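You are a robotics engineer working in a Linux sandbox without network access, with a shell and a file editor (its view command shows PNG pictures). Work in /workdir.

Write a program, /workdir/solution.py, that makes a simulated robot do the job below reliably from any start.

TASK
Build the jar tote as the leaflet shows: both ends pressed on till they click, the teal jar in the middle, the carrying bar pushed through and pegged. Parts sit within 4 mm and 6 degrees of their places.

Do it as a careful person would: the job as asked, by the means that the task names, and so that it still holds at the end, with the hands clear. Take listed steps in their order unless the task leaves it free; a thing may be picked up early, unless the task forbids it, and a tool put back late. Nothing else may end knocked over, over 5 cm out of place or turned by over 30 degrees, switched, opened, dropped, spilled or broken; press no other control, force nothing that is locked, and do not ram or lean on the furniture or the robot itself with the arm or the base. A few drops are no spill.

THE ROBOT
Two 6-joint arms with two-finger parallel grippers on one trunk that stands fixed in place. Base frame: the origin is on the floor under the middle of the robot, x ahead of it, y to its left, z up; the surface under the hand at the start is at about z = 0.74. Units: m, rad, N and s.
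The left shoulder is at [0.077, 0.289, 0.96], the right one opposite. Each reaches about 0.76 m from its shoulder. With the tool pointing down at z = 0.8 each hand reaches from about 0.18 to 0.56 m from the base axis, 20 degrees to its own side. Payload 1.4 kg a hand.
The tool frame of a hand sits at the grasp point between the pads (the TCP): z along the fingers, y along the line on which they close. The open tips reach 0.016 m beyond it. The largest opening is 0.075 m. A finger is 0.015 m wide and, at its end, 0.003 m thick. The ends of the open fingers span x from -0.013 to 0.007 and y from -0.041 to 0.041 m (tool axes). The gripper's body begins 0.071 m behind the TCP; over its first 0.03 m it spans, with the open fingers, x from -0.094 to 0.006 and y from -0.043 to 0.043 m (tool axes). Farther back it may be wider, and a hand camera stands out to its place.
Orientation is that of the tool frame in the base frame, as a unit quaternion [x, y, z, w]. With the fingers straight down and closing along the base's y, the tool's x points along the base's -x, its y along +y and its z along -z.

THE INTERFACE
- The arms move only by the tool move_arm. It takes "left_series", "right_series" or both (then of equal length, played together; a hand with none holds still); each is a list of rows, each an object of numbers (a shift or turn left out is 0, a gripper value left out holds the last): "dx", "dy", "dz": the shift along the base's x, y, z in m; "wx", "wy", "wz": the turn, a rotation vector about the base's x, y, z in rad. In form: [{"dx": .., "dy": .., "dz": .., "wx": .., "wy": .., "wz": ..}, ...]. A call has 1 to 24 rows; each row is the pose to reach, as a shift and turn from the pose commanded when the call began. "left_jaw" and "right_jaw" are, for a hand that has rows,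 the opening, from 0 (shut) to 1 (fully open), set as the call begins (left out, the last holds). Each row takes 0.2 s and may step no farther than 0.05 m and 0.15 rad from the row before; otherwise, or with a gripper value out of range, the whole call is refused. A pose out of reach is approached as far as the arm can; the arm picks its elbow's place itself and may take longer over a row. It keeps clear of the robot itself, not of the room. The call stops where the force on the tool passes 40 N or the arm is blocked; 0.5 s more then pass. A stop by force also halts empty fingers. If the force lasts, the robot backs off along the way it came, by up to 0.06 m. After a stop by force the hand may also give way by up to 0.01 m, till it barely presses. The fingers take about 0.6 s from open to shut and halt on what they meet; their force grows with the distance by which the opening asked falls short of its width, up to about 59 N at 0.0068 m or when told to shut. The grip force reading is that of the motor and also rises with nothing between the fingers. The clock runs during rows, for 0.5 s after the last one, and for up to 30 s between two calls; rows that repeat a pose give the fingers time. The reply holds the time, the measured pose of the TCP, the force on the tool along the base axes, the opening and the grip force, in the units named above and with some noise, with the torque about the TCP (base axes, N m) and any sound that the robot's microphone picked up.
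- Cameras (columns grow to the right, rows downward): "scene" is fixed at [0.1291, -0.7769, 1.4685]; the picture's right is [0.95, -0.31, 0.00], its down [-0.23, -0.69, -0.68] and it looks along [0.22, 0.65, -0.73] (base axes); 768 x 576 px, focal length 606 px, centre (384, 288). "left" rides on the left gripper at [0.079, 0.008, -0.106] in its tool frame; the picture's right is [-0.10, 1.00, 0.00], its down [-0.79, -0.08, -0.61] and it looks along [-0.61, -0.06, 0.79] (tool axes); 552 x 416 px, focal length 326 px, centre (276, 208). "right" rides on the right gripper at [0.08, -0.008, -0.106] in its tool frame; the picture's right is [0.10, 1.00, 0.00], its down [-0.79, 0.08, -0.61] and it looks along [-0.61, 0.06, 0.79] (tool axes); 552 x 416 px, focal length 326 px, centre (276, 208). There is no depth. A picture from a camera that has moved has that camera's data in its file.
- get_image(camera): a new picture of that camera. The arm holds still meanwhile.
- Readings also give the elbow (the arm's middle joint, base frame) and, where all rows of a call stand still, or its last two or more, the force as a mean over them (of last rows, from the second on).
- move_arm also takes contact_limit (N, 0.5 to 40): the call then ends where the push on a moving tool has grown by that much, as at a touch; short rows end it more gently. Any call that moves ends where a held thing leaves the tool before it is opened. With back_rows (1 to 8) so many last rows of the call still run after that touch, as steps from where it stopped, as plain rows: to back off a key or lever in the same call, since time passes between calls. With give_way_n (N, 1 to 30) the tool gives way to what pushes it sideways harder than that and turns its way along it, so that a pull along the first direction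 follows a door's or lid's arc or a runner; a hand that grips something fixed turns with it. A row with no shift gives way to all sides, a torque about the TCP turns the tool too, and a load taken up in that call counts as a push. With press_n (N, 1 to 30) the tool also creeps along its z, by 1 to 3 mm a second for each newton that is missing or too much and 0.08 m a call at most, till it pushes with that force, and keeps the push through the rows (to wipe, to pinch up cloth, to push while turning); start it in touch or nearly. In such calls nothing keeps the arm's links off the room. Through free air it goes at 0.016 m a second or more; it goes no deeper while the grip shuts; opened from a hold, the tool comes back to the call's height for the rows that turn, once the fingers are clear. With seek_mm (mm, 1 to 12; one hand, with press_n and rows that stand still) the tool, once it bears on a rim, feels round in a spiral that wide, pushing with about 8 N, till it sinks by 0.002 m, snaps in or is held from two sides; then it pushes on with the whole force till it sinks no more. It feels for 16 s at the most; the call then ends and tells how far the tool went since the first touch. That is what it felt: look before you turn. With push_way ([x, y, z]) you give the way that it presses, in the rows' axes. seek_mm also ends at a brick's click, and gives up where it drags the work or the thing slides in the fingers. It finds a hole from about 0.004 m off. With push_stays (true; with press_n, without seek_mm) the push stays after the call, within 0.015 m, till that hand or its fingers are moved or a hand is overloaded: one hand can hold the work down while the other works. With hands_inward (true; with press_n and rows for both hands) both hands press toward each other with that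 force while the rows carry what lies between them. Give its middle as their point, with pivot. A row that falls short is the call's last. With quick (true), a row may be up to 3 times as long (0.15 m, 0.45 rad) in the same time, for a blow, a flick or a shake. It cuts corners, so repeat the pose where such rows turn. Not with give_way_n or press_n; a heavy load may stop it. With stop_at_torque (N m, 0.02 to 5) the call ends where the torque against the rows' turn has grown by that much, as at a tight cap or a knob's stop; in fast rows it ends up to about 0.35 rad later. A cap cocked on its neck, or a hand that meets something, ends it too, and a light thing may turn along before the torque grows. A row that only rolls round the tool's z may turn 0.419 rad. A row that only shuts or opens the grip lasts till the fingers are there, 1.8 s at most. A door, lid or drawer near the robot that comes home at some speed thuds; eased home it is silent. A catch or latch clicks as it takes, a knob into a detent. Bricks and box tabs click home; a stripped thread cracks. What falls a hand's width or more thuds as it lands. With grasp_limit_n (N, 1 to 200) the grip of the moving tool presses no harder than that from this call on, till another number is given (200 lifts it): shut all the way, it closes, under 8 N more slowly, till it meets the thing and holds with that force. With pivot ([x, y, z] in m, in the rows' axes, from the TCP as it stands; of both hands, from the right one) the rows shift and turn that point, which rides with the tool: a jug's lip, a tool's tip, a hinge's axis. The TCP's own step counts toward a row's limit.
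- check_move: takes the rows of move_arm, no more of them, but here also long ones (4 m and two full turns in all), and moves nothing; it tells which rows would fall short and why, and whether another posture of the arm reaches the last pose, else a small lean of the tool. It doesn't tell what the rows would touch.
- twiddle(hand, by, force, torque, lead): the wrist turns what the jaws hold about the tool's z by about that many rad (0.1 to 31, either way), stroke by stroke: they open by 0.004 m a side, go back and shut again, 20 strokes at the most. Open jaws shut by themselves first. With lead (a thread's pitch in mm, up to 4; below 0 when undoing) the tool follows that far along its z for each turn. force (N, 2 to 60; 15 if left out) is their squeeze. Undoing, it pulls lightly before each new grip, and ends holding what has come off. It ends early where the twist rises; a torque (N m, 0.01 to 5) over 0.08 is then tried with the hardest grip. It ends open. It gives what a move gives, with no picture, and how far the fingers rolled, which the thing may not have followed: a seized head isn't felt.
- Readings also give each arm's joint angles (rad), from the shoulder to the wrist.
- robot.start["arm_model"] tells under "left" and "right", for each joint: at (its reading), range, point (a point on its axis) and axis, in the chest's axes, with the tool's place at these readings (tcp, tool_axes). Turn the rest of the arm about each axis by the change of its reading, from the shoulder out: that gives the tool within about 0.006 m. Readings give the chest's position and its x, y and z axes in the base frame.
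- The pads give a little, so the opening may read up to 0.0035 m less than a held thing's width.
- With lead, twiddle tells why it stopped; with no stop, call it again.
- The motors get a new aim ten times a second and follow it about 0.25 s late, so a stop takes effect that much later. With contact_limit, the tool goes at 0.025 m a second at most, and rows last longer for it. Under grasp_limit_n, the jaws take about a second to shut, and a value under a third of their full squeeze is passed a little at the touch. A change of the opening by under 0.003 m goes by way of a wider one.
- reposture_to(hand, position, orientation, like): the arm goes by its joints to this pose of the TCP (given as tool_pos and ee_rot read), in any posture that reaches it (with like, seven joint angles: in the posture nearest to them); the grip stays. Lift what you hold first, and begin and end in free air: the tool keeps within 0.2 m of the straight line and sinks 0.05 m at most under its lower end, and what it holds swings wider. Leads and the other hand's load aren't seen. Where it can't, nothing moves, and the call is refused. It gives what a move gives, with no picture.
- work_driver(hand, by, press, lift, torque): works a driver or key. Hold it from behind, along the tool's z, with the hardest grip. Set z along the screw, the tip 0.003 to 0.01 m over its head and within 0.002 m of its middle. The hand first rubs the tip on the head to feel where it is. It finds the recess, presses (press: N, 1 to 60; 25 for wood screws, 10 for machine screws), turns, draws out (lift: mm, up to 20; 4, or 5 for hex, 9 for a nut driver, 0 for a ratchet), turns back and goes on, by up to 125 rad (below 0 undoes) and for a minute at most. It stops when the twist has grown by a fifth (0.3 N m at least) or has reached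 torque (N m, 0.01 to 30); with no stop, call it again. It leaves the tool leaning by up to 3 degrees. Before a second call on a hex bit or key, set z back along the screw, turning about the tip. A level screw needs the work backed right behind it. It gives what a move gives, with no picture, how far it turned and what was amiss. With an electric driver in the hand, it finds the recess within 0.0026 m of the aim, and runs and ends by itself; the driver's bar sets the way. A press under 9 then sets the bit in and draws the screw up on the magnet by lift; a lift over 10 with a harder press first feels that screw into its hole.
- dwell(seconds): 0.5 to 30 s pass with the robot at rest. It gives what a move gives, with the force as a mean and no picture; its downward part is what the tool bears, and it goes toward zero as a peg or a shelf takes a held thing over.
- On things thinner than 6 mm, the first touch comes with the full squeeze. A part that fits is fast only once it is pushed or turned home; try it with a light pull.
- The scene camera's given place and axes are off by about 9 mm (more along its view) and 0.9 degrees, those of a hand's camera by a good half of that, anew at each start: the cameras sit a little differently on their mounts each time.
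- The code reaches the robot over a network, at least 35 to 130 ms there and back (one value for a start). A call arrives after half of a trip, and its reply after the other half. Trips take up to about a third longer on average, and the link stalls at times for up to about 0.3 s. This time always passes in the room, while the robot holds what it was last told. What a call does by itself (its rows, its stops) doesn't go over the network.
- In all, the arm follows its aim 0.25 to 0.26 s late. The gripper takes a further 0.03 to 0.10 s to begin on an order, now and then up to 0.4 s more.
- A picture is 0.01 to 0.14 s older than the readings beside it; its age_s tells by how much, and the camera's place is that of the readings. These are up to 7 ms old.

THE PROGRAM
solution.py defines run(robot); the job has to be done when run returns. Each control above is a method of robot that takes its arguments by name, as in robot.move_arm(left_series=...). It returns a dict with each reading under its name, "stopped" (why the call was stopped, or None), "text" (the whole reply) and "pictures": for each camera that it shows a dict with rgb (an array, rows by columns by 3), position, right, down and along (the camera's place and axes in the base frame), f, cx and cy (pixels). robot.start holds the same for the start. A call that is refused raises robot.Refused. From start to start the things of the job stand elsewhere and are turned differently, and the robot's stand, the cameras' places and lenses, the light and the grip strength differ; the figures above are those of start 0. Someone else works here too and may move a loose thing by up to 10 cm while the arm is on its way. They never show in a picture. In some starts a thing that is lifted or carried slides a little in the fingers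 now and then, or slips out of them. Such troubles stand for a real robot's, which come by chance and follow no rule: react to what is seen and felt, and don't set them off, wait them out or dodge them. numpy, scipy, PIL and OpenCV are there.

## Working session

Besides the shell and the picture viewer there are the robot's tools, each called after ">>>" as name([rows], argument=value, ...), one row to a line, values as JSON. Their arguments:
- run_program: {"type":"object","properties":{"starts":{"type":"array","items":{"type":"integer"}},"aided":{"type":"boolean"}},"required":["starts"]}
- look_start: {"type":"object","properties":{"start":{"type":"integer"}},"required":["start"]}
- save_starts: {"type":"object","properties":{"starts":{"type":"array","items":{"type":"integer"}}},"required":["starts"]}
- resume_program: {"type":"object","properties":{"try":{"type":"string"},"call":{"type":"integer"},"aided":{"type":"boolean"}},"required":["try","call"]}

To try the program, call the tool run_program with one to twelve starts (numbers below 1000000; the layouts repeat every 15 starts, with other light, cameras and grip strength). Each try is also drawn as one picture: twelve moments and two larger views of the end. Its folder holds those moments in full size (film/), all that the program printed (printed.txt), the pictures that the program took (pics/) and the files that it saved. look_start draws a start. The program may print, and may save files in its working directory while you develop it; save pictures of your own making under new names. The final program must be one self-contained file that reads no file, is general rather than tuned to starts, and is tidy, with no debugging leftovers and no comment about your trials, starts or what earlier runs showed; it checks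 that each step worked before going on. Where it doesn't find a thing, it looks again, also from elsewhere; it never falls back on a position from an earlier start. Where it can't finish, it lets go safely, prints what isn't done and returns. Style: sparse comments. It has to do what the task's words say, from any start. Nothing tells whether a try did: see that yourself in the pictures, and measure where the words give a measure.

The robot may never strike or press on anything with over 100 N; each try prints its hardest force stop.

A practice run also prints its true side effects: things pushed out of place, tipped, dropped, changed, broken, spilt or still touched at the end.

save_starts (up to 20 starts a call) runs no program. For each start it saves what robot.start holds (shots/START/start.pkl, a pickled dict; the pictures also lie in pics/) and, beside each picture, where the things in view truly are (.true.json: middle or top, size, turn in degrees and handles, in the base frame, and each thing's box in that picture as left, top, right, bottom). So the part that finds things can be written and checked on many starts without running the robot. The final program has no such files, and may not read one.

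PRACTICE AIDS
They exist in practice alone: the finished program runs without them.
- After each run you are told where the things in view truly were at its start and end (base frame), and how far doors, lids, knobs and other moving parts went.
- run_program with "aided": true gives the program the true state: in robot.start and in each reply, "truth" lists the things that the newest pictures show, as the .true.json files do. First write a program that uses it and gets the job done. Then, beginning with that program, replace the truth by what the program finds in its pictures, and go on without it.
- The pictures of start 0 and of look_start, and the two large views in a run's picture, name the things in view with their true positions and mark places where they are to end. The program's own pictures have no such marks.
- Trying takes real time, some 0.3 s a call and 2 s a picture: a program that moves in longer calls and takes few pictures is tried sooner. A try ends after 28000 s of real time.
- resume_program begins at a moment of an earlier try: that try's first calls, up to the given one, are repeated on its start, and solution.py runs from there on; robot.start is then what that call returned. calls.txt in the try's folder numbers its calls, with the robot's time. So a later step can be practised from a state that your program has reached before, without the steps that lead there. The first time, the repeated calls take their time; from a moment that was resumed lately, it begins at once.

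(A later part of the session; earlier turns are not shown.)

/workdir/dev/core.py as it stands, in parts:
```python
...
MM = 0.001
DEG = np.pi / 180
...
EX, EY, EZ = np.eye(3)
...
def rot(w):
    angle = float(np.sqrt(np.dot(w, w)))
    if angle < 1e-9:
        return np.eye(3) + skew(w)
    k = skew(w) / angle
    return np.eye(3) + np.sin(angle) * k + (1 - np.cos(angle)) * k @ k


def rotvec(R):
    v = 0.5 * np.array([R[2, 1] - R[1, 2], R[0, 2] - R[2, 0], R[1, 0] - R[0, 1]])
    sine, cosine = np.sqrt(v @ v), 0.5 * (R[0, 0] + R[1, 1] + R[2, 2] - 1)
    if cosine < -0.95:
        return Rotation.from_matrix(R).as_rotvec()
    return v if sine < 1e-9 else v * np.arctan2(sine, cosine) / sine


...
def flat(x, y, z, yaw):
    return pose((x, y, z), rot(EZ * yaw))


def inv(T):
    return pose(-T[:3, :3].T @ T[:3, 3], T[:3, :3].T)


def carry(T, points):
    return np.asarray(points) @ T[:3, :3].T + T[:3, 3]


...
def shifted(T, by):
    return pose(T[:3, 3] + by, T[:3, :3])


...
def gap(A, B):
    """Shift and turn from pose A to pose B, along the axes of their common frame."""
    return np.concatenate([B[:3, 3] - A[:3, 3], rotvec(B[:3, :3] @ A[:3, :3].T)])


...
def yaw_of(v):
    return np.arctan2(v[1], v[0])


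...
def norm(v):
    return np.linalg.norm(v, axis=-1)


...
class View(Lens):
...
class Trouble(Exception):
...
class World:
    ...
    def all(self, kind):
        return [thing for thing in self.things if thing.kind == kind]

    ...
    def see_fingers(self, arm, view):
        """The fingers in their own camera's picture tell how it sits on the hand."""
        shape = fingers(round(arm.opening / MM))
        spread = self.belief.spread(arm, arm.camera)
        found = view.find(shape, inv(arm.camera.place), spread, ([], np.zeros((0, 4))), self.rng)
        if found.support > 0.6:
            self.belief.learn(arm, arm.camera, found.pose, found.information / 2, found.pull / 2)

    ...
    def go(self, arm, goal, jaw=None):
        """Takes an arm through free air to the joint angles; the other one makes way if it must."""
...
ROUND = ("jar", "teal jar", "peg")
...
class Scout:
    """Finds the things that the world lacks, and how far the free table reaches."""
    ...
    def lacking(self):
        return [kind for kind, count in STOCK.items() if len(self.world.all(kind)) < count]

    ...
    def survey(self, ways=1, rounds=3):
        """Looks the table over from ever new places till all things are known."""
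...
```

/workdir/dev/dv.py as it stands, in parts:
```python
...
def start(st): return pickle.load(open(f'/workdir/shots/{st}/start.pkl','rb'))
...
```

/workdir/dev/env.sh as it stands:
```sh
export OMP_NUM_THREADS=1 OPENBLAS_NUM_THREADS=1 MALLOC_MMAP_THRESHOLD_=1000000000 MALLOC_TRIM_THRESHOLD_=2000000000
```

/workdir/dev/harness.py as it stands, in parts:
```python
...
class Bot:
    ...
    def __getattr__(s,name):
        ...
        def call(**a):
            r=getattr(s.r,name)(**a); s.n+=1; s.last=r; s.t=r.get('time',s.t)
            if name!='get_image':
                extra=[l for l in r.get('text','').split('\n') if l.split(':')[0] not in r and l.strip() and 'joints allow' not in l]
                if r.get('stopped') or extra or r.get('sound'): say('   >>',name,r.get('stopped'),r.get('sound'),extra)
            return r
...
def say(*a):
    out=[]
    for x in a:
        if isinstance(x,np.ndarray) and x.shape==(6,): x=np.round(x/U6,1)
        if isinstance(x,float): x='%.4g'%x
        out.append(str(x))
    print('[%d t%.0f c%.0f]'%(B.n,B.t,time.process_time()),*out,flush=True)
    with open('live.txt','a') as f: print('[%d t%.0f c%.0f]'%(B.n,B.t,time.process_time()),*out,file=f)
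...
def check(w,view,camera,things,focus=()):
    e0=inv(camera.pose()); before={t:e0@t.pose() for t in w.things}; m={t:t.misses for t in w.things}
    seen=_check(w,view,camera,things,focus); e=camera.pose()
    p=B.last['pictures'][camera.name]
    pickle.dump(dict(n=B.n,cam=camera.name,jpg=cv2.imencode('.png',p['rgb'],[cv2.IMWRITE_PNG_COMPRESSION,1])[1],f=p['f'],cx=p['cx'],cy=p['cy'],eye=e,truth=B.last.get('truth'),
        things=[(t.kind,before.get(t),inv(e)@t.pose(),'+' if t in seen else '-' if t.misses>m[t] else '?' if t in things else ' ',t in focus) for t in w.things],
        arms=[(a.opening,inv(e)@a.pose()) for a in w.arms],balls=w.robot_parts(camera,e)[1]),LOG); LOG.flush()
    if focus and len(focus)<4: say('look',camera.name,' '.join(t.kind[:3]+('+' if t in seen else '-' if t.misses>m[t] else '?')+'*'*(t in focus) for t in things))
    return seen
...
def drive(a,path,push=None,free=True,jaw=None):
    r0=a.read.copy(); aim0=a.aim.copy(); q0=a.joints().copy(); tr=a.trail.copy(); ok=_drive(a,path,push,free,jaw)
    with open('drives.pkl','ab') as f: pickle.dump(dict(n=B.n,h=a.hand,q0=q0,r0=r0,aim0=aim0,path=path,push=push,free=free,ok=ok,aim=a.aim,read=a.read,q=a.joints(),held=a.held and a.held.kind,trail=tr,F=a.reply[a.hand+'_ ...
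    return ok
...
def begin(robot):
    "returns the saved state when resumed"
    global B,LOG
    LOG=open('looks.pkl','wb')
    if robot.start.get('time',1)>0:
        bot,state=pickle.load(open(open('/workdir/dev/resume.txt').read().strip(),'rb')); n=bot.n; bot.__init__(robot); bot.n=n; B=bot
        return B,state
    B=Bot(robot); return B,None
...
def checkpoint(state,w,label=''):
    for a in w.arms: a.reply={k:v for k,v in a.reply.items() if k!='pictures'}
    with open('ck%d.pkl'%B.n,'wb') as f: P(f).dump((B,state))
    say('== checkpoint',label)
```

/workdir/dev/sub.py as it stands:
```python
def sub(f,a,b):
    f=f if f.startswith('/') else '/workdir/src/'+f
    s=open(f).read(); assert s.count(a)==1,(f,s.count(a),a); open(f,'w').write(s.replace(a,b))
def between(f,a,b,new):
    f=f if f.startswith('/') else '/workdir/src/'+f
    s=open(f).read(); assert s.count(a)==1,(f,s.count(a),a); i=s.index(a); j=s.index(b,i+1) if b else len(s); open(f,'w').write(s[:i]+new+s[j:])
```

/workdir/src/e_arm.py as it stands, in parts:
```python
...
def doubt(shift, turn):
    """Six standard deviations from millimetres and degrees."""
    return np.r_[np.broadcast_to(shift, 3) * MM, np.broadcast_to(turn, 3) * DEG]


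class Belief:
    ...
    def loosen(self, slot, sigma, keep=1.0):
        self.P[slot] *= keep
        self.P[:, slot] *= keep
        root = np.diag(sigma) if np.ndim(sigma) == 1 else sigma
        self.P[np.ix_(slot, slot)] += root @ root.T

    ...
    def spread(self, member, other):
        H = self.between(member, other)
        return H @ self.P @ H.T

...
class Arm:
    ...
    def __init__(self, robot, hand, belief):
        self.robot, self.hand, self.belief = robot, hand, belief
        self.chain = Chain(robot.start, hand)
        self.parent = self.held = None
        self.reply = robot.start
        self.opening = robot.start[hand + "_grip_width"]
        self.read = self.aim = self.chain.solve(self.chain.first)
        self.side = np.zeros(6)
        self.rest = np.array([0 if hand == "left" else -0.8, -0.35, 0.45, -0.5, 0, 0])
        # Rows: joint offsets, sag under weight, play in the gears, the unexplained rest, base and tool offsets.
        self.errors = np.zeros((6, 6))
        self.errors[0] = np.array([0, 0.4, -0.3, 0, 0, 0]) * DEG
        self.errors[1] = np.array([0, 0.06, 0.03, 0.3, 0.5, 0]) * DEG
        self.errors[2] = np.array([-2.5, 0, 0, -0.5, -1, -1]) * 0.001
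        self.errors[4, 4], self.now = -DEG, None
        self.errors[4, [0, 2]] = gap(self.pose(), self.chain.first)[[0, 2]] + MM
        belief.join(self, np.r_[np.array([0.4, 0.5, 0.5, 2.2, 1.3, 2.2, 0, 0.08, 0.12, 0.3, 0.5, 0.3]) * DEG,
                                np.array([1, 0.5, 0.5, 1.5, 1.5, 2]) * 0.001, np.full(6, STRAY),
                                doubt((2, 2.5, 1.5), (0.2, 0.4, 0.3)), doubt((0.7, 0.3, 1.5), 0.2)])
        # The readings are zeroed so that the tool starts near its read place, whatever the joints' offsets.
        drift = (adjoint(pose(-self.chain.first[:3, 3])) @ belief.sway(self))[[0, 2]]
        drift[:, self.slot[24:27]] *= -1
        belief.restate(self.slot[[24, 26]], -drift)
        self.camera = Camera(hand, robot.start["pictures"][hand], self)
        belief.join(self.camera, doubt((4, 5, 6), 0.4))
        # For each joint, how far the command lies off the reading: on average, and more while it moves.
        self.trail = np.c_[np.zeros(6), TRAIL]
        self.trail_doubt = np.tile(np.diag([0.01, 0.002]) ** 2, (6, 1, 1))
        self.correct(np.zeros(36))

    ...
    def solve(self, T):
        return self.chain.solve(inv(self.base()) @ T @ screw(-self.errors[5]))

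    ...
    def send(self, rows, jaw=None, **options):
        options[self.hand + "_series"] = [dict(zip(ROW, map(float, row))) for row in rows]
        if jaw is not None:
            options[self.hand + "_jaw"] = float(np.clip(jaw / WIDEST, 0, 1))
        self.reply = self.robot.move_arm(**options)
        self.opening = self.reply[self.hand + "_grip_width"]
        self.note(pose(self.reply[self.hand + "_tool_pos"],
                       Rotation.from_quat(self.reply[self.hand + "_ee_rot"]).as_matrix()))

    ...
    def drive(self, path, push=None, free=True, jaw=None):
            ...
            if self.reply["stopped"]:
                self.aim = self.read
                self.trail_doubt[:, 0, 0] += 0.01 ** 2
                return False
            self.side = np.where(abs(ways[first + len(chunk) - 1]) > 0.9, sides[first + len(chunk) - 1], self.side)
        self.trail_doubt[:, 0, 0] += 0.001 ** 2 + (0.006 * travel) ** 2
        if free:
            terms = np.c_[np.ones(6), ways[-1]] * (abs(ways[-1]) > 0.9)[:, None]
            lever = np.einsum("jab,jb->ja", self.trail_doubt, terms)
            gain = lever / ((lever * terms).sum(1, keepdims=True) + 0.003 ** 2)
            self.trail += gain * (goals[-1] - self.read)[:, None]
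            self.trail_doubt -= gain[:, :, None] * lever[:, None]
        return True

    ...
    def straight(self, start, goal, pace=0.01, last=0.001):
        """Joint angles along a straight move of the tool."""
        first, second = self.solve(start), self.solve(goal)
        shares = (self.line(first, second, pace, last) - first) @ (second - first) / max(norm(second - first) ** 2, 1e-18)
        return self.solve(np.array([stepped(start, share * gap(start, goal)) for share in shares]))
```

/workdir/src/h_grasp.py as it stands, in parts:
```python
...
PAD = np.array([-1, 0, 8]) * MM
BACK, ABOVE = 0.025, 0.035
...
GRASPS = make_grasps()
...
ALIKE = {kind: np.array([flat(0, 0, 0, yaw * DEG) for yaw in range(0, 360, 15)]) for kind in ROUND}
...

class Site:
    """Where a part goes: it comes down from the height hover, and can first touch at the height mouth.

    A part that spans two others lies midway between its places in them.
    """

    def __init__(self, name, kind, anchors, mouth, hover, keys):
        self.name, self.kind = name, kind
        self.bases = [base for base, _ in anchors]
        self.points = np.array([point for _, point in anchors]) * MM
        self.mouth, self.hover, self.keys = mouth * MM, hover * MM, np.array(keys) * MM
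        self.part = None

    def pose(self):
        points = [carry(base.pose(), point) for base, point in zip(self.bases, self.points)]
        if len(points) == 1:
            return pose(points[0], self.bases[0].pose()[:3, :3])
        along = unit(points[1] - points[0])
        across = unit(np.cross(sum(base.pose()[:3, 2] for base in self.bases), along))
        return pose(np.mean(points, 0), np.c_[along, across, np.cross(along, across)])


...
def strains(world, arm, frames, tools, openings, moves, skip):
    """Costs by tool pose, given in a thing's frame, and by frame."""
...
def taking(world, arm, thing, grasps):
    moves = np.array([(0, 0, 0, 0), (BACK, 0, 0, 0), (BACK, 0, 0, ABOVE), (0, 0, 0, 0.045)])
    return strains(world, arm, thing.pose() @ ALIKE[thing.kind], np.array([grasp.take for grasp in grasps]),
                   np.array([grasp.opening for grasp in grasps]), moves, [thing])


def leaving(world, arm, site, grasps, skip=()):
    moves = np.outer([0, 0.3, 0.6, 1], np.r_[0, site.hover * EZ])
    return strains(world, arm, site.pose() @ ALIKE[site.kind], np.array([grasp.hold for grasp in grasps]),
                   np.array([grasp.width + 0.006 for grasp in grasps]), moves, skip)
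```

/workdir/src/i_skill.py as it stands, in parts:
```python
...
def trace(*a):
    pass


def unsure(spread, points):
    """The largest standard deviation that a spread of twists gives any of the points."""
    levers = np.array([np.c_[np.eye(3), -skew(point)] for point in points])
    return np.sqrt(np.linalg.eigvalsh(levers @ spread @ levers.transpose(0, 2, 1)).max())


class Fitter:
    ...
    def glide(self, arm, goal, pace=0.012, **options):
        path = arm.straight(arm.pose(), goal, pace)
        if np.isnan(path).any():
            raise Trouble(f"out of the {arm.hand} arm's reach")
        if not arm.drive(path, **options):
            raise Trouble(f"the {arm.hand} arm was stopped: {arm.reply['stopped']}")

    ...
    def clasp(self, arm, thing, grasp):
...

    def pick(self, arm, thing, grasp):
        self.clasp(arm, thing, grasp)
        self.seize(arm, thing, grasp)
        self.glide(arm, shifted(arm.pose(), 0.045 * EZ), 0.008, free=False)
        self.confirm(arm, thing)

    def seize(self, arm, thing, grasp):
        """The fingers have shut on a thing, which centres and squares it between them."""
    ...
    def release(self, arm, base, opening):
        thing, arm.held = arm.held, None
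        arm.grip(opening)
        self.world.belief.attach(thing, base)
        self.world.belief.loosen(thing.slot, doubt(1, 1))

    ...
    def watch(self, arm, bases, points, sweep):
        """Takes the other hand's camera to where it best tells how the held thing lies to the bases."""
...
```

```bash
cd /workdir/dev; . ./env.sh; python - <<'E'
from sub import *
sub('e_arm.py','''        self.reply = robot.start
''','''        self.reply, self.heard = robot.start, ""
''')
sub('e_arm.py','''        self.opening = self.reply[self.hand + "_grip_width"]
''','''        self.opening = self.reply[self.hand + "_grip_width"]
        self.heard += str(self.reply.get("heard") or "")
''')
sub('e_arm.py','''            lever = np.einsum("jab,jb->ja", self.trail_doubt, terms)
''','''            miss = goals[-1] - self.read
            self.trail_doubt[:, 0, 0] += np.maximum(miss ** 2 - 0.005 ** 2, 0) / 3
            lever = np.einsum("jab,jb->ja", self.trail_doubt, terms)
''')
sub('e_arm.py',"self.trail += gain * (goals[-1] - self.read)[:, None]","self.trail += gain * miss[:, None]")
between('h_grasp.py','class Site:','    def pose(self)','''class Site:
    """Where a part goes. Backed off along the way, it starts at hover, may touch at mouth and is left at stop.

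    Its key points must meet the mouth within play. A part that spans two others lies midway between them.
    """

    def __init__(self, name, kind, anchors, keys, play, hover, mouth, stop=0, way=EZ):
        self.name, self.kind, self.way = name, kind, way
        self.bases = [base for base, _ in anchors]
        self.points, self.keys = np.array([point for _, point in anchors]) * MM, np.array(keys) * MM
        self.play, self.hover, self.mouth, self.stop = np.array([play, hover, mouth, stop]) * MM

    def miss(self, thing, back):
        """How far each key point of a thing is from its place, along the site's axes."""
        return carry(inv(self.pose()) @ thing.pose(), self.keys) - self.keys - back * self.way

''')
between('h_grasp.py','def leaving(',None,'''def leaving(world, arm, site, holds, widths, skip=()):
    T = site.pose()
    shifts = np.outer(np.linspace(site.stop, site.hover, 4), T[:3, :3] @ site.way)
    shifts = np.r_[shifts, shifts[:1] + ABOVE * EZ]
    return strains(world, arm, T @ ALIKE[site.kind], holds, widths + 0.006, np.c_[np.zeros(5), shifts], skip)
''')
s=open('/workdir/src/i_skill.py').read()
s+='''
    def seat(self, arm, site):
        """Takes the held thing to its site and into it."""
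        world, thing = self.world, arm.held
        costs = leaving(world, arm, site, inv(thing.place)[None], np.array([arm.opening]))[0]
        if np.isinf(costs.min()):
            raise Trouble(f"the {thing.kind} lies badly in the hand")
        thing.place = thing.place @ inv(ALIKE[thing.kind][costs.argmin()])
        planned = inv(thing.place)

        def goal(back):
            spin = yaw_of((planned @ thing.place)[:3, 0]) if thing.kind in ROUND else 0
            return site.pose() @ pose(back * site.way, rot(EZ * spin)) @ inv(thing.place)

        def aside():
            return norm(np.cross(site.miss(thing, 0), site.way)).max()

        def depth():
            return site.miss(thing, 0) @ site.way

        def doubtful():
            points = carry(inv(site.bases[0].pose()) @ thing.pose(), site.keys)
            return unsure(world.belief.spread(thing, site.bases[0]), points)

        def look(*cameras):
            for camera in cameras:
                if camera is not None:
                    world.look(camera, thing, *bases)
                    tell('looked')

        def tell(word):
            trace('  ', word, (site.miss(thing, 0) / MM).round(1).tolist(), 'tilt', (rotvec((inv(site.pose()) @ thing.pose())[:3, :3]) / DEG).round(1),
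                  'sd %.2f' % (doubtful() / MM), 'F', np.round(arm.reply[arm.hand + '_force'], 1))

        bases = list(dict.fromkeys(site.bases + world.all("floor")))
        high, near, watcher = site.mouth + 0.012, site.mouth + 0.003, None
        world.go(arm, arm.solve(goal(site.hover)))
        tell('hover')
        look(arm.camera)
        self.glide(arm, goal(high))
        tell('high')
        if doubtful() > site.play / 2:
            sweep = arm.solve(np.array([goal(site.hover), goal(site.stop), shifted(goal(site.stop), ABOVE * EZ)]))
            watcher = self.watch(arm, bases, carry(site.pose(), site.keys + site.mouth * site.way), sweep)
        look(watcher or arm.camera)
        for attempt in range(6):
            for stroke in range(5):
                self.glide(arm, goal(near), 0.003)
                tell('near')
                if aside() < site.play * (1 + stroke / 4) or stroke == 4:
                    look(watcher or arm.camera)
                if aside() < site.play * (1 + stroke / 4) or stroke == 4:
                    break
                self.glide(arm, goal(site.mouth + 0.008), 0.004)
            if self.enter(arm, site, goal, depth, tell):
                break
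            look(watcher or arm.camera)
            self.glide(arm, goal(high), 0.004, free=False)
            self.unsettle(site)
            look(arm.camera, watcher)
        else:
            raise Trouble(f"the {site.name} does not go in")
        self.unsettle(site)
        self.glide(arm, arm.pose(), free=False)
        look(watcher or arm.camera)
        self.release(arm, site.bases[0] if thing.kind == "peg" else world.all("floor")[0], arm.opening + 0.007)
        thing.site = site
        self.glide(arm, shifted(arm.pose(), ABOVE * EZ), 0.006)
        look(arm.camera, watcher)

    def unsettle(self, site):
        """A touch may have shifted the floor and the parts that lie loose in it."""
        self.world.belief.loosen(self.world.all("floor")[0].slot, doubt((0.6, 0.6, 0), (0, 0, 0.3)))
        for base in site.bases:
            if base.kind == "bar":
                self.world.belief.loosen(base.slot, doubt((1, 0.4, 0.2), (0.5, 0.05, 0.1)))

    def enter(self, arm, site, goal, depth, tell):
        """Feeds the held thing in, stage by stage; False if it is held up on the way."""
        last, arm.heard = depth().mean(), ""
        end = site.stop - 0.002 * (site.way @ EZ)
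        first = max(site.mouth - 0.006, end)
        for back in np.linspace(first, end, int(np.ceil((first - end) / 0.02)) + 1):
            if not arm.drive(arm.straight(goal(last), goal(back), 0.002 if back == first else 0.004), free=False):
                return False
            tell('in %.0f' % (back / MM))
            last = back
            if site.kind == "end":
                return self.press(arm, goal(0), tell)
            if depth().max() > max(back, site.stop) + 0.0035:
                return False
        return True

    def press(self, arm, goal, tell):
        point, last = carry(goal, PAD), 0
        for force in (4, 8, 12, 16):
            pushes = np.outer(np.linspace(last, force, 4)[1:], np.r_[-EZ, np.cross(point, -EZ)])
            arm.drive(np.repeat(arm.solve(goal)[None], 3, 0), pushes, free=False)
            tell('press %d' % force)
            last = force
            if "snap" in arm.heard:
                return True
        return False
'''
open('/workdir/src/i_skill.py','w').write(s)
f='/workdir/dev/harness.py'
sub(f,"if r.get('stopped') or extra or r.get('sound'): say('   >>',name,r.get('stopped'),r.get('sound'),extra)","""new={k:r[k] for k in r if not k.startswith(('left','right','chest')) and k not in ('time','stopped','text','truth','pictures')}
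                if r.get('stopped') or extra or new: say('   >>',name,r.get('stopped'),new,extra)""")
E
cat > ../src/j_job.py <<'E'
# ---------------------------------------------------------------- the job

class Job:
    def __init__(self, robot):
        self.world = World(robot)
        self.scout, self.fitter = Scout(self.world), Fitter(self.world)

    def options(self, site, things):
        """The ways to bring one of the things to a site, cheapest first."""
        grasps, found = GRASPS[site.kind], []
        own = np.array([grasp.cost for grasp in grasps])
        for arm in self.world.arms:
            put = leaving(self.world, arm, site, np.array([grasp.hold for grasp in grasps]),
                          np.array([grasp.width for grasp in grasps]), [t for t in things if t.kind == "bar"]).min(1)
            for thing in things:
                take = taking(self.world, arm, thing, grasps)
                costs = own + put + take.min(1)
                best = costs.argmin()
                found.append((costs[best], site, arm, thing, grasps[best], ALIKE[site.kind][take[best].argmin()]))
        return found

    def bring(self, sites, things=None):
        things = things or [thing for thing in self.world.all(sites[0].kind) if thing.site is None]
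        cost, site, arm, thing, grasp, turn = min((each for site in sites for each in self.options(site, things)),
                                                  key=lambda each: each[0])
        trace('plan', site.name, cost, arm.hand, carry(grasp.hold, PAD) / MM, grasp.hold[:3, 2], 'tip', norm(gap(grasp.hold, grasp.take)[3:]) / DEG)
        if np.isinf(cost):
            raise Trouble(f"no hand can bring the {site.name}")
        thing.place = thing.place @ turn
        self.fitter.pick(arm, thing, grasp, lift=thing.site is None)
        trace('hold', gap(inv(grasp.hold), thing.place))
        self.fitter.seat(arm, site)
        return site, thing

    def steps(self):
        world = self.world
        floor, = world.all("floor")
        if floor.place[1, 0] < 0:
            floor.place = floor.place @ flat(0, 0, 0, np.pi)
        self.ends = []

        def end(x):
            self.ends.append(self.bring([Site("end", "end", [(floor, (x, 0, 12))], [(0, -20, 0), (0, 20, 0)], 1, 38, 12)])[1])

    def step(self, n):
        world = self.world
        floor, = world.all("floor")
        if n == 0 and floor.place[1, 0] < 0:
            floor.place = floor.place @ flat(0, 0, 0, np.pi)
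        ends = sorted([end for end in world.all("end") if end.site], key=lambda end: end.place[0, 3])
        for end in ends:
            if end.place[0, 0] < 0:
                end.place = end.place @ ALIKE["end"][1]
        if n < 2:
            self.bring([Site("end", "end", [(floor, ((-115, 115)[n], 0, 12))], [(0, -20, 0), (0, 20, 0)], 1, 38, 12)])
        elif n < 6:
            z = 10 if n < 4 else 38
            sites = [Site(f"slat {y} {z}", "slat", [(end, (0, y, z)) for end in ends], [(-107, 0, 0), (107, 0, 0)], 0.8, 91 - z, 71 - z)
                     for y in (-43, 43)]
            self.bring([site for site in sites if site.name not in [slat.site.name for slat in world.all("slat") if slat.site]])
        elif n < 9:
            x = (68, 0, -68)[n - 6]
            self.bring([Site("jar", "jar" if x else "teal jar", [(floor, (x, 0, 12))], [(0, 0, 0)], 2, 78, 7)])
        elif n == 9:
            self.bring([Site("bar", "bar", [(end, (0, 0, 146.3)) for end in order], [(147, 0, 0)], 0.6, 295, 270, 115, -EX)
                        for order in (ends, ends[::-1])])
        elif n == 10:
            bar, = world.all("bar")
            self.bring([Site("bar", "bar", [(end, (0, 0, 146.3)) for end in bar.site.bases], [(147, 0, 0)], 0.6, 100, 40, 0, -EX)], [bar])
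        else:
            bar, = world.all("bar")
            self.bring([Site("peg", "peg", [(bar, ((133.5, -133.5)[n - 11], 0, -14))], [(0, 0, 0)], 0.8, 44, 22)])
E
python - <<'E'
import sys; sys.path.insert(0,'/workdir/dev')
from sub import *
between('j_job.py','    def steps(self)','    def step(self, n)','')
sub('i_skill.py','''    def pick(self, arm, thing, grasp):
        self.clasp(arm, thing, grasp)
        self.seize(arm, thing, grasp)
        self.glide(arm, shifted(arm.pose(), 0.045 * EZ), 0.008, free=False)
''','''    def pick(self, arm, thing, grasp, lift):
        self.clasp(arm, thing, grasp)
        self.seize(arm, thing, grasp)
        if lift:
            self.glide(arm, shifted(arm.pose(), 0.045 * EZ), 0.008, free=False)
''')
sub('i_skill.py','''        world.go(arm, arm.solve(goal(site.hover)))
        tell''','''        if site.stop == 0 and site.kind == "bar":
            self.glide(arm, goal(depth().mean()), 0.002, free=False)
        else:
            world.go(arm, arm.solve(goal(site.hover)))
        tell''')
E
cat > x_main.py <<'E'
import sys; sys.path.insert(0,'/workdir/dev')
from harness import *
def run(robot):
    bot,state=begin(robot)
    if state is None:
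        J=Job(bot); w=J.world; first=0
        for arm in w.arms: w.see_fingers(arm,View(robot.start['pictures'][arm.hand],arm.camera.table))
        J.scout.survey(); say('lacking',J.scout.lacking(),w.wall,w.leaflet); checkpoint((J,0),w)
    else: J,first=state; w=J.world
    try:
        for n in range(first,13):
            J.step(n); checkpoint((J,n+1),w,n)
    except Trouble as e: say('TROUBLE',repr(e))
E
cd ..; python dev/build.py; cp dev/x_main.py solution.py
```

```text
1796 lines
```

>>> run_program(starts=[0], aided=true)

```text
start 0: the program ran to its end; ended at 495 s after 297 calls; force stops 0; side effects: tt slat3 is still touched; picture: runs/019_start0/film.png
truly, at the start (base frame, m): tote floor middle [0.384, -0.024, 0.751], turned -91.0 degrees; turned peg middle [0.24, -0.507, 0.766], turned 113.0 degrees; turned peg middle [0.31, -0.492, 0.766], turned 152.0 degrees; side slat middle [0.481, -0.038, 0.754], turned -93.0 degrees; side slat middle [0.293, 0.004, 0.754], turned -90.0 degrees; side slat middle [0.237, 0.205, 0.754], turned -94.0 degrees; side slat middle [0.396, 0.268, 0.754], turned 96.0 degrees; painted jar middle [0.447, -0.324, 0.77], turned -41.0 degrees; painted jar middle [0.257, -0.313, 0.77], turned 3.0 degrees; painted jar middle [0.33, -0.315, 0.77], turned -101.0 degrees; carrying bar middle [0.402, -0.235, 0.748], turned -5.0 degrees; tote end middle [0.519, 0.258, 0.833], turned -99.0 degrees; tote end middle [0.508, 0.189, 0.833], turned -99.0 degrees; slotted stand middle [0.513, 0.224, 0.758], turned -99.0 degrees; peg block middle [0.295, -0.405, 0.754], turned -90.0 degrees; leaflet middle [0.713, 0.013, 0.873], turned -87.0 degrees
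truly, at the end (base frame, m): tote floor middle [0.39, -0.022, 0.751], turned -93.0 degrees; turned peg middle [0.24, -0.507, 0.766], turned 113.0 degrees; turned peg middle [0.31, -0.492, 0.766], turned 152.0 degrees; side slat middle [0.481, -0.038, 0.754], turned -93.0 degrees; side slat middle [0.433, -0.025, 0.78], turned -93.0 degrees; side slat middle [0.347, -0.02, 0.78], turned -93.0 degrees; side slat middle [0.343, -0.011, 0.849], turned -93.0 degrees; painted jar middle [0.447, -0.324, 0.77], turned -41.0 degrees; painted jar middle [0.257, -0.313, 0.77], turned 3.0 degrees; painted jar middle [0.33, -0.315, 0.77], turned -101.0 degrees; carrying bar middle [0.402, -0.235, 0.748], turned -5.0 degrees; tote end middle [0.396, 0.093, 0.838], turned -94.0 degrees; tote end middle [0.384, -0.137, 0.838], turned -93.0 degrees; peg block middle [0.295, -0.405, 0.754], turned -90.0 degrees; slotted stand middle [0.513, 0.224, 0.758], turned -99.0 degrees; leaflet middle [0.713, 0.013, 0.873], turned -87.0 degrees
9.2, -4.1, 47.3], [9.2, -4.7, 45.6]] tilt [-0.6  0.4 -0.2] sd 1.19 F [-3.2  2.9 -1.6]
[268 t460 c73]    looked [[9.0, -4.3, 46.3], [9.0, -3.9, 46.2]] tilt [-0.8  0.   0.1] sd 1.17 F [-3.2  2.9 -1.6]
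[269 t463 c73]    near [[-0.4, -3.2, 37.1], [-0.4, -4.5, 36.3]] tilt [-1.   0.2 -0.3] sd 1.22 F [-3.   2.5  0.3]
[271 t466 c73]    near [[-1.4, -2.3, 38.3], [-1.4, -3.5, 37.4]] tilt [-0.5  0.2 -0.3] sd 1.24 F [-0.4 -0.5  0.3]
[273 t469 c73]    near [[-0.5, -1.0, 35.9], [-0.5, -2.8, 35.5]] tilt [-0.4  0.1 -0.5] sd 1.29 F [1.  0.2 1.1]
[275 t471 c73]    near [[0.8, -0.4, 35.1], [0.8, -0.6, 35.5]] tilt [-0.1 -0.1 -0. ] sd 1.33 F [ 0.1 -0.9  0.2]
[276 t471 c74]    looked [[2.1, 0.4, 34.5], [2.1, 0.2, 36.9]] tilt [-0.5 -0.6 -0.1] sd 1.43 F [ 0.1 -0.9  0.2]
[278 t475 c74]    near [[-0.9, -1.2, 37.1], [-0.9, -1.3, 36.0]] tilt [-0.3  0.3 -0. ] sd 1.46 F [ 2.7 -2.3  0.6]
[279 t475 c74]    looked [[-15.6, -2.5, 36.0], [-15.7, 0.5, 34.9]] tilt [-0.1  0.3  0.8] sd 1.32 F [ 2.7 -2.3  0.6]
[280 t477 c74]    in 27 [[-7.7, 0.2, 30.9], [-7.7, 0.5, 27.3]] tilt [-0.3  1.   0.1] sd 1.45 F [ 2.6 -2.4  3.9]
[281 t477 c75]    looked [[-7.8, 0.6, 31.5], [-7.9, 0.4, 27.1]] tilt [-0.2  1.2 -0.1] sd 1.32 F [ 2.6 -2.4  3.9]
[283 t480 c75]    looked [[3.8, 5.6, 46.4], [3.4, -6.0, 41.5]] tilt [ 1.   1.3 -3.1] sd 6.92 F [-1.  -0.4 -1.7]
[284 t480 c76]    looked [[-1.3, 3.4, 46.5], [-1.4, -2.1, 40.8]] tilt [-0.2  1.5 -1.5] sd 1.24 F [-1.  -0.4 -1.7]
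[285 t483 c76]    near [[-2.1, -0.5, 40.8], [-2.1, -1.3, 37.2]] tilt [-0.4  1.  -0.2] sd 1.29 F [-1.6  1.8 -0.2]
[287 t486 c76]    near [[-2.0, -1.3, 38.8], [-2.0, -0.8, 37.1]] tilt [-0.2  0.4  0.1] sd 1.33 F [ 1.7 -1.4  0.7]
[289 t488 c76]    near [[-1.3, -0.6, 38.0], [-1.4, -0.1, 37.2]] tilt [0.1 0.2 0.1] sd 1.34 F [-0.8 -0.4  1.4]
[291 t490 c76]    near [[-0.4, 0.4, 34.1], [-0.4, 0.3, 33.8]] tilt [ 0.1  0.1 -0. ] sd 1.37 F [-1.2  0.1 -0.5]
[292 t490 c76]    looked [[-0.4, 0.0, 34.2], [-0.4, -0.3, 33.5]] tilt [ 0.2  0.2 -0.1] sd 1.28 F [-1.2  0.1 -0.5]
[293 t492 c76]    in 27 [[-0.5, 1.6, 31.4], [-0.5, 0.7, 31.4]] tilt [ 0.   0.  -0.2] sd 1.30 F [0.3 0.  2.8]
[294 t492 c77]    looked [[2.1, 3.0, 31.5], [2.0, 0.8, 34.2]] tilt [-0.6 -0.7 -0.6] sd 1.41 F [0.3 0.  2.8]
[296 t495 c77]    looked [[2.7, 2.9, 49.8], [2.4, 4.3, 40.1]] tilt [1.2 2.6 0.4] sd 15.43 F [-1.1 -0.2 -1.3]
[297 t495 c78]    looked [[0.1, 4.7, 39.1], [-3.7, 8.4, -1.1]] tilt [ 3.  10.9  0.7] sd 1.18 F [-1.1 -0.2 -1.3]
[297 t495 c78] TROUBLE Trouble('the slat 43 38 does not go in')
```

```bash
cd /workdir/dev; . ./env.sh; sed 's/\[\([0-9]*\) t[0-9]* c[0-9]*\]/\1/; s/  */ /g' ../runs/019_start0/printed.txt | grep -v 'confirm\|at grasp' | awk '$1>86 && $1<255' | cut -c1-130
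```

```text
88 near [[-0.2, -0.6, 16.0], [-0.3, -0.6, 16.0]] tilt [-0.1 0. 0.1] sd 1.04 F [-0.4 1.4 0.5]
89 look right flo+* sla+ sla? sla? sla? bar? end? end+*
89 looked [[-0.9, -1.3, 17.0], [-1.0, -1.3, 16.9]] tilt [-0.2 0.1 0.2] sd 0.26 F [-0.4 1.4 0.5]
91 near [[-0.8, 0.7, 13.3], [-0.8, 0.7, 13.3]] tilt [ 0.1 0.2 -0. ] sd 0.71 F [ 0.6 -1.5 -0.1]
92 look right flo+* sla+ sla? sla? sla? bar? end? end+*
92 looked [[-0.6, 0.3, 13.0], [-0.6, 0.3, 13.1]] tilt [0. 0.2 0.1] sd 0.23 F [ 0.6 -1.5 -0.1]
93 in 6 [[0.4, -0.0, 7.1], [0.5, -0.0, 7.0]] tilt [-0.2 -0. -0. ] sd 0.61 F [ 0.8 -0.3 0.4]
94 >> move_arm None {'heard': 'snap'} []
94 press 4 [[-0.2, 1.4, -0.6], [0.0, 1.4, -0.5]] tilt [ 0.2 -0.1 -0.2] sd 0.78 F [-1.8 -1.6 4.4]
96 look right flo+* sla+ sla? sla? sla? bar? end? end+*
96 looked [[0.0, -0.2, 0.2], [0.1, -0.2, 0.1]] tilt [-0.1 -0.1 -0.1] sd 0.26 F [-0.9 -1.5 1.4]
99 look left flo+* sla+ sla? sla? sla? bar+ end+ end+*
99 looked [[1.9, 0.5, -0.2], [1.6, 0.5, -0.0]] tilt [ 0.3 -0.3 0.4] sd 1.71 F [-0.9 0. -2.5]
100 look right flo+* sla+ sla? sla? sla? bar? end? end+*
100 looked [[0.1, 0.1, 0.4], [0.9, 0.1, 0.3]] tilt [-0.1 -0.4 -1.1] sd 0.26 F [-0.9 0. -2.5]
100 == checkpoint 1
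100 plan slat 43 10 0.6025 right [-30. 0. 14.] [ 0.34 0. -0.94] tip 0
104 look right sla? sla+* sla+
106 look right sla+ sla+* sla+
108 width 0.011
110 look right sla+ sla+* sla+ end?
110 hold [ 0.7 -0.1 -0.5 -0. 0.8 0.1]
111 hover [[0.5, 0.0, 77.3], [0.5, -0.8, 75.7]] tilt [ 0.4 0.4 -0.2] sd 2.29 F [ 1.5 2.9 -0.2]
112 looked [[1.2, -0.5, 77.6], [1.2, -0.9, 75.1]] tilt [ 0.7 0.7 -0.1] sd 6.52 F [ 1.5 2.9 -0.2]
113 high [[-1.3, -1.0, 73.8], [-1.3, 0.5, 74.0]] tilt [-0.1 -0. 0.4] sd 6.48 F [ 0.3 1.6 -0.6]
113 watch 11 [0.5 1.03 1.05 1.09]
116 looked [[-1.4, -0.7, 73.3], [-1.4, -0.4, 74.8]] tilt [-0.5 -0.4 0.1] sd 1.16 F [ 0.3 1.6 -0.6]
117 near [[-0.9, 1.5, 66.2], [-0.9, 0.5, 67.1]] tilt [-0.3 -0.2 -0.3] sd 1.32 F [0.6 0.1 1.1]
119 near [[-0.5, 1.6, 64.7], [-0.5, 1.6, 64.3]] tilt [ 0.4 0.1 -0. ] sd 1.40 F [-0.3 0.2 0.8]
121 near [[0.4, 0.0, 63.3], [0.4, 0.6, 63.9]] tilt [-0. -0.2 0.1] sd 1.51 F [-0.8 -0.4 0.4]
122 looked [[-0.4, -0.7, 63.5], [-0.4, -0.6, 63.6]] tilt [-0.2 -0. 0. ] sd 0.95 F [-0.8 -0.4 0.4]
123 in 55 [[1.1, 0.1, 55.0], [1.1, -0.6, 55.4]] tilt [-0.1 -0.1 -0.2] sd 1.13 F [ 0.7 -1.3 0.8]
124 in 36 [[1.4, -0.3, 35.4], [1.4, -0.5, 36.1]] tilt [-0. -0.2 -0. ] sd 1.35 F [ 0. -0.6 0.6]
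125 in 17 [[0.9, -0.9, 15.8], [0.9, -1.1, 16.3]] tilt [-0.2 -0.1 -0. ] sd 1.53 F [-0.4 0.3 0.7]
126 in -2 [[1.2, -0.8, 2.6], [1.2, -0.7, 3.6]] tilt [-0.1 -0.3 0. ] sd 1.64 F [0.2 0.7 4.5]
127 looked [[0.5, -0.6, 2.1], [0.5, -1.1, 2.8]] tilt [-0.2 -0.2 -0.1] sd 0.99 F [0.2 0.7 4.5]
130 looked [[0.7, -0.7, 69.8], [0.7, -0.3, 69.8]] tilt [-0.1 -0. 0.1] sd 0.83 F [-1.8 0. -1.1]
131 looked [[0.3, -0.5, 70.0], [0.3, -0.4, 70.0]] tilt [-0. 0. 0.] sd 0.71 F [-1.8 0. -1.1]
132 near [[0.9, -1.1, 63.6], [0.9, -1.2, 64.0]] tilt [-0.1 -0.1 -0. ] sd 0.97 F [0.1 0.3 1.8]
134 near [[0.4, 0.1, 63.6], [0.4, 0.6, 64.0]] tilt [ 0.2 -0.1 0.1] sd 1.02 F [ 0.5 0.9 -0.1]
135 looked [[0.3, -0.2, 64.1], [0.3, -0.4, 64.5]] tilt [ 0.1 -0.1 -0. ] sd 0.68 F [ 0.5 0.9 -0.1]
136 in 55 [[0.1, 0.6, 57.3], [0.1, 0.1, 57.5]] tilt [-0. -0.1 -0.1] sd 0.87 F [ 0.3 -1.5 0.8]
137 in 36 [[-0.0, 0.3, 37.3], [-0.0, -0.0, 37.3]] tilt [ 0.1 0. -0.1] sd 1.16 F [0.7 0.1 0.5]
138 in 17 [[0.2, 0.1, 19.1], [0.2, -0.1, 19.3]] tilt [-0. -0.1 -0. ] sd 1.35 F [-0.7 -1.1 0.7]
139 in -2 [[0.4, -0.1, 2.6], [0.4, -0.3, 3.1]] tilt [-0.1 -0.1 -0. ] sd 1.48 F [0.3 0.3 3.7]
141 looked [[-0.5, -0.2, 2.5], [-0.5, -0.6, 2.2]] tilt [-0.2 0.1 -0.1] sd 0.84 F [-1.4 -1.1 -1. ]
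144 looked [[-0.1, -0.2, 3.2], [-0.1, 0.5, 1.7]] tilt [0.2 0.4 0.2] sd 1.54 F [-0.5 0.5 -0.2]
145 looked [[-0.3, -3.1, -0.2], [-0.3, -1.1, 1.8]] tilt [-0.9 -0.6 0.5] sd 1.72 F [-0.5 0.5 -0.2]
145 == checkpoint 2
145 plan slat -43 10 0.6472 right [-30. 0. 14.] [ 0.34 0. -0.94] tip 0
148 look right flo+ sla+ sla+* sla+ end? end+
150 look right flo+ sla? sla+* sla+ end? end+
152 width 0.0113
154 look right flo+ sla? sla+* sla+ end? end+
154 hold [ 0.9 -0.2 0.2 0.2 -0.1 0. ]
156 hover [[-0.5, -0.3, 82.6], [-0.5, -0.1, 82.4]] tilt [-0.3 0. 0.1] sd 2.26 F [ 1.2 -0.5 0.5]
157 looked [[-0.4, -0.8, 83.0], [-0.4, -1.2, 82.6]] tilt [-0.2 0.1 -0.1] sd 4.54 F [ 1.2 -0.5 0.5]
158 high [[-0.3, 0.7, 74.4], [-0.3, 0.1, 73.4]] tilt [ 0.2 0.3 -0.2] sd 4.66 F [0.2 0.1 0. ]
158 watch 13 [0.5 0.78 0.8 1.09]
161 looked [[-0.5, -0.0, 74.5], [-0.5, 0.5, 73.7]] tilt [0.4 0.2 0.1] sd 3.87 F [0.2 0.1 0. ]
162 near [[0.6, 0.9, 63.5], [0.6, 0.1, 63.9]] tilt [ 0.1 -0.1 -0.2] sd 3.95 F [0.5 0.2 0.6]
164 near [[2.0, -0.6, 64.2], [2.0, -0.6, 65.0]] tilt [-0.2 -0.2 0. ] sd 4.00 F [ 3.8 1.2 -0.7]
166 near [[-0.5, -1.1, 64.9], [-0.5, -1.9, 64.5]] tilt [-0.2 0.1 -0.2] sd 3.96 F [1.6 0.9 0. ]
168 near [[-0.4, 0.0, 64.4], [-0.4, -0.3, 64.7]] tilt [-0.1 -0.1 -0.1] sd 3.97 F [-1.7 -0.7 1.2]
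169 looked [[-0.2, -0.3, 64.6], [-0.2, -0.6, 64.9]] tilt [-0.2 -0.1 -0.1] sd 3.64 F [-1.7 -0.7 1.2]
170 in 55 [[0.4, -0.2, 58.8], [0.4, 0.2, 59.4]] tilt [-0.3 -0.2 0.1] sd 3.67 F [ 1.1 -0.1 1.1]
171 looked [[0.3, -0.1, 58.9], [0.3, 0.2, 59.6]] tilt [-0.3 -0.2 0.1] sd 3.42 F [ 1.1 -0.1 1.1]
173 looked [[-1.0, 0.8, 72.9], [-1.0, -0.2, 70.9]] tilt [ 0.4 0.5 -0.3] sd 2.52 F [-0.7 0. -2. ]
174 looked [[-1.1, 0.9, 73.1], [-1.1, 0.0, 71.2]] tilt [ 0.4 0.5 -0.2] sd 2.47 F [-0.7 0. -2. ]
175 near [[-0.2, 1.3, 64.8], [-0.2, 1.4, 64.9]] tilt [ 0.1 -0. 0. ] sd 2.54 F [1.7 0.1 0.3]
177 near [[0.7, -0.7, 65.0], [0.7, -0.8, 65.5]] tilt [-0.1 -0.1 -0. ] sd 2.60 F [0.7 1.1 0.2]
179 near [[0.0, -0.0, 64.8], [0.0, -0.2, 64.9]] tilt [-0. -0. -0.] sd 2.62 F [0.1 1.3 0.5]
180 looked [[0.1, -0.3, 64.8], [0.1, -0.7, 65.2]] tilt [-0.1 -0.1 -0.1] sd 2.45 F [0.1 1.3 0.5]
181 in 55 [[-0.1, 0.1, 55.3], [-0.1, 0.2, 55.7]] tilt [-0.2 -0.1 0. ] sd 2.52 F [ 0.1 -0.1 0.6]
182 in 36 [[-0.1, 0.4, 36.3], [-0.1, 0.2, 36.8]] tilt [-0.5 -0.1 -0.1] sd 2.60 F [ 2. -0.6 1.6]
183 in 17 [[0.2, 0.6, 16.1], [0.2, 0.8, 17.1]] tilt [-0.4 -0.3 0.1] sd 2.67 F [-3. -1.6 0.8]
184 in -2 [[0.8, -0.0, 2.3], [0.8, 0.7, 3.0]] tilt [-0.2 -0.2 0.2] sd 2.71 F [-0.9 -0.5 3.7]
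186 looked [[0.6, -0.2, 3.1], [0.6, -0.1, 3.8]] tilt [-0.1 -0.2 0. ] sd 2.56 F [0.9 0.6 0.8]
189 looked [[0.1, -1.0, 3.8], [0.1, -0.0, 2.7]] tilt [-0.6 0.3 0.3] sd 3.34 F [ 1. 0.8 -1.4]
190 looked [[-0.0, -0.3, 2.3], [-0.0, -0.1, 2.9]] tilt [-0. -0.1 0.1] sd 2.12 F [ 1. 0.8 -1.4]
190 == checkpoint 3
190 plan slat 43 38 0.91 left [ 0. 0. 14.] [ 0. 0. -1.] tip 0
195 look left sla+* sta+ end?
197 look left sla+* sta+ end?
199 width 0.0109
201 look left sla+* sta+ end?
201 hold [ 0.8 -0. 0.2 -0. -0.1 -0.1]
204 hover [[-0.6, -0.4, 54.3], [-0.6, 1.2, 54.0]] tilt [-0.2 0.1 0.4] sd 2.64 F [-1.8 2.5 -0.2]
205 looked [[-1.6, -1.1, 53.3], [-1.7, 0.9, 52.9]] tilt [-0.2 0.1 0.5] sd 1.99 F [-1.8 2.5 -0.2]
206 high [[-1.4, 0.4, 43.6], [-1.4, -0.1, 43.1]] tilt [ 0.2 0.1 -0.1] sd 2.01 F [-1.7 -1.4 1.5]
206 watch 7 [0.67 0.81 1.29 1.33]
209 looked [[-9.2, 7.4, 45.2], [-9.3, 1.2, 47.2]] tilt [-1. -0.5 -1.7] sd 2.06 F [-1.7 -1.4 1.5]
210 near [[0.2, 5.6, 33.0], [0.2, 3.1, 34.6]] tilt [ 0.6 -0.4 -0.7] sd 2.14 F [ 1.5 -4.2 1. ]
212 near [[1.5, 3.9, 36.9], [1.5, 2.0, 38.3]] tilt [ 0.8 -0.4 -0.5] sd 2.16 F [ 0. -3. 1.]
214 near [[0.5, 2.1, 35.6], [0.5, 2.0, 35.4]] tilt [ 0.4 0.1 -0. ] sd 2.17 F [-0.6 -0.7 0.5]
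216 near [[-2.0, 0.9, 41.2], [-2.0, 1.2, 39.8]] tilt [0.4 0.4 0.1] sd 2.16 F [-1.6 -1.3 1.9]
218 near [[-0.1, 1.7, 35.9], [-0.1, 2.2, 34.7]] tilt [0.3 0.3 0.1] sd 2.18 F [-3.6 1.3 0. ]
219 looked [[3.5, -1.8, 35.3], [3.4, 3.8, 36.2]] tilt [-1. -0.3 1.5] sd 1.17 F [-3.6 1.3 0. ]
220 in 27 [[3.3, -1.1, 33.0], [3.2, 3.8, 34.8]] tilt [-0.6 -0.5 1.3] sd 1.19 F [-3.2 1.3 3.5]
221 looked [[3.6, -1.3, 33.1], [3.6, 3.6, 35.1]] tilt [-0.6 -0.5 1.3] sd 1.15 F [-3.2 1.3 3.5]
223 looked [[1.1, -10.6, 45.0], [1.0, -4.0, 46.0]] tilt [-0.4 -0.3 1.8] sd 1.34 F [-4.7 3.1 -1.1]
224 looked [[-3.1, -4.6, 45.3], [-3.2, 0.3, 44.0]] tilt [-0.1 0.4 1.3] sd 1.22 F [-4.7 3.1 -1.1]
225 near [[-0.1, -4.2, 38.5], [-0.2, 1.2, 38.2]] tilt [-0.6 0.1 1.4] sd 1.31 F [ 1.2 -2.8 0.9]
227 near [[0.0, -1.4, 39.1], [0.0, -0.6, 38.8]] tilt [-0.2 0.1 0.2] sd 1.32 F [-1.3 -1.5 1.3]
229 near [[1.1, 0.9, 36.5], [1.1, -0.7, 37.1]] tilt [ 0.1 -0.2 -0.4] sd 1.34 F [-3.4 1.7 0.9]
231 near [[0.5, 0.3, 36.3], [0.5, -0.1, 36.6]] tilt [-0. -0.1 -0.1] sd 1.36 F [-2.8 2.5 0. ]
232 looked [[1.0, 0.5, 36.0], [1.0, 0.8, 36.2]] tilt [ 0.4 -0. 0.1] sd 1.22 F [-2.8 2.5 0. ]
233 in 27 [[1.4, -0.1, 31.8], [1.4, 1.6, 33.0]] tilt [-0.1 -0.3 0.5] sd 1.26 F [-1. -0.4 1.6]
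234 looked [[2.0, -0.7, 31.5], [2.0, 1.9, 33.0]] tilt [-0. -0.4 0.7] sd 1.21 F [-1. -0.4 1.6]
236 looked [[7.9, -6.5, 41.4], [7.9, -4.8, 41.7]] tilt [-0. -0.1 0.4] sd 1.27 F [-2.1 0.8 -1.1]
237 looked [[7.1, -6.0, 41.4], [7.0, -1.8, 42.8]] tilt [ 0.6 -0.4 1.1] sd 1.18 F [-2.1 0.8 -1.1]
238 near [[3.8, -4.1, 38.6], [3.8, -1.8, 41.4]] tilt [-0.4 -0.8 0.6] sd 1.21 F [-0.2 0.8 1.4]
240 near [[-1.5, -2.0, 38.1], [-1.5, -2.7, 36.9]] tilt [-0.5 0.3 -0.2] sd 1.23 F [0.4 0.1 0.8]
242 near [[-1.1, -0.1, 34.0], [-1.1, -1.5, 32.6]] tilt [-0.1 0.4 -0.4] sd 1.28 F [ 0.6 -2.2 0.5]
244 near [[-2.4, -1.3, 38.5], [-2.4, -2.7, 36.8]] tilt [-0.4 0.4 -0.4] sd 1.30 F [ 0.3 -1. 1.2]
246 near [[-0.5, -0.5, 36.4], [-0.5, -0.6, 35.6]] tilt [-0.2 0.2 -0. ] sd 1.34 F [-0.2 0.5 1.6]
247 looked [[-1.7, -1.6, 36.3], [-1.7, -0.9, 35.8]] tilt [-0.3 0.1 0.2] sd 1.20 F [-0.2 0.5 1.6]
248 in 27 [[-1.0, -0.6, 32.4], [-1.0, -0.9, 31.9]] tilt [-0.2 0.1 -0.1] sd 1.23 F [ 2.5 -3.2 4.5]
249 looked [[-6.0, 5.3, 32.0], [-6.0, 2.3, 35.0]] tilt [-1.8 -0.8 -0.8] sd 1.64 F [ 2.5 -3.2 4.5]
251 looked [[0.5, -3.7, 49.3], [0.4, -2.3, 41.7]] tilt [0.4 2. 0.4] sd 15.71 F [-2. 0.7 -1.1]
252 looked [[2.7, -3.7, 46.0], [2.7, -1.0, 45.2]] tilt [0.7 0.2 0.7] sd 1.32 F [-2. 0.7 -1.1]
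253 near [[0.5, -0.2, 38.3], [0.4, 0.4, 39.6]] tilt [ 0.2 -0.4 0.1] sd 1.38 F [-0.2 0.3 0.6]
254 looked [[-7.8, 2.0, 37.4], [-7.9, 4.8, 40.0]] tilt [ 0.2 -0.7 0.8] sd 1.35 F [-0.2 0.3 0.6]
```

```bash
cd /workdir/dev; . ./env.sh; python looks.py 019_start0 560 112 116 145 157 161 205 209 219 223
```

```text
(no output)
```

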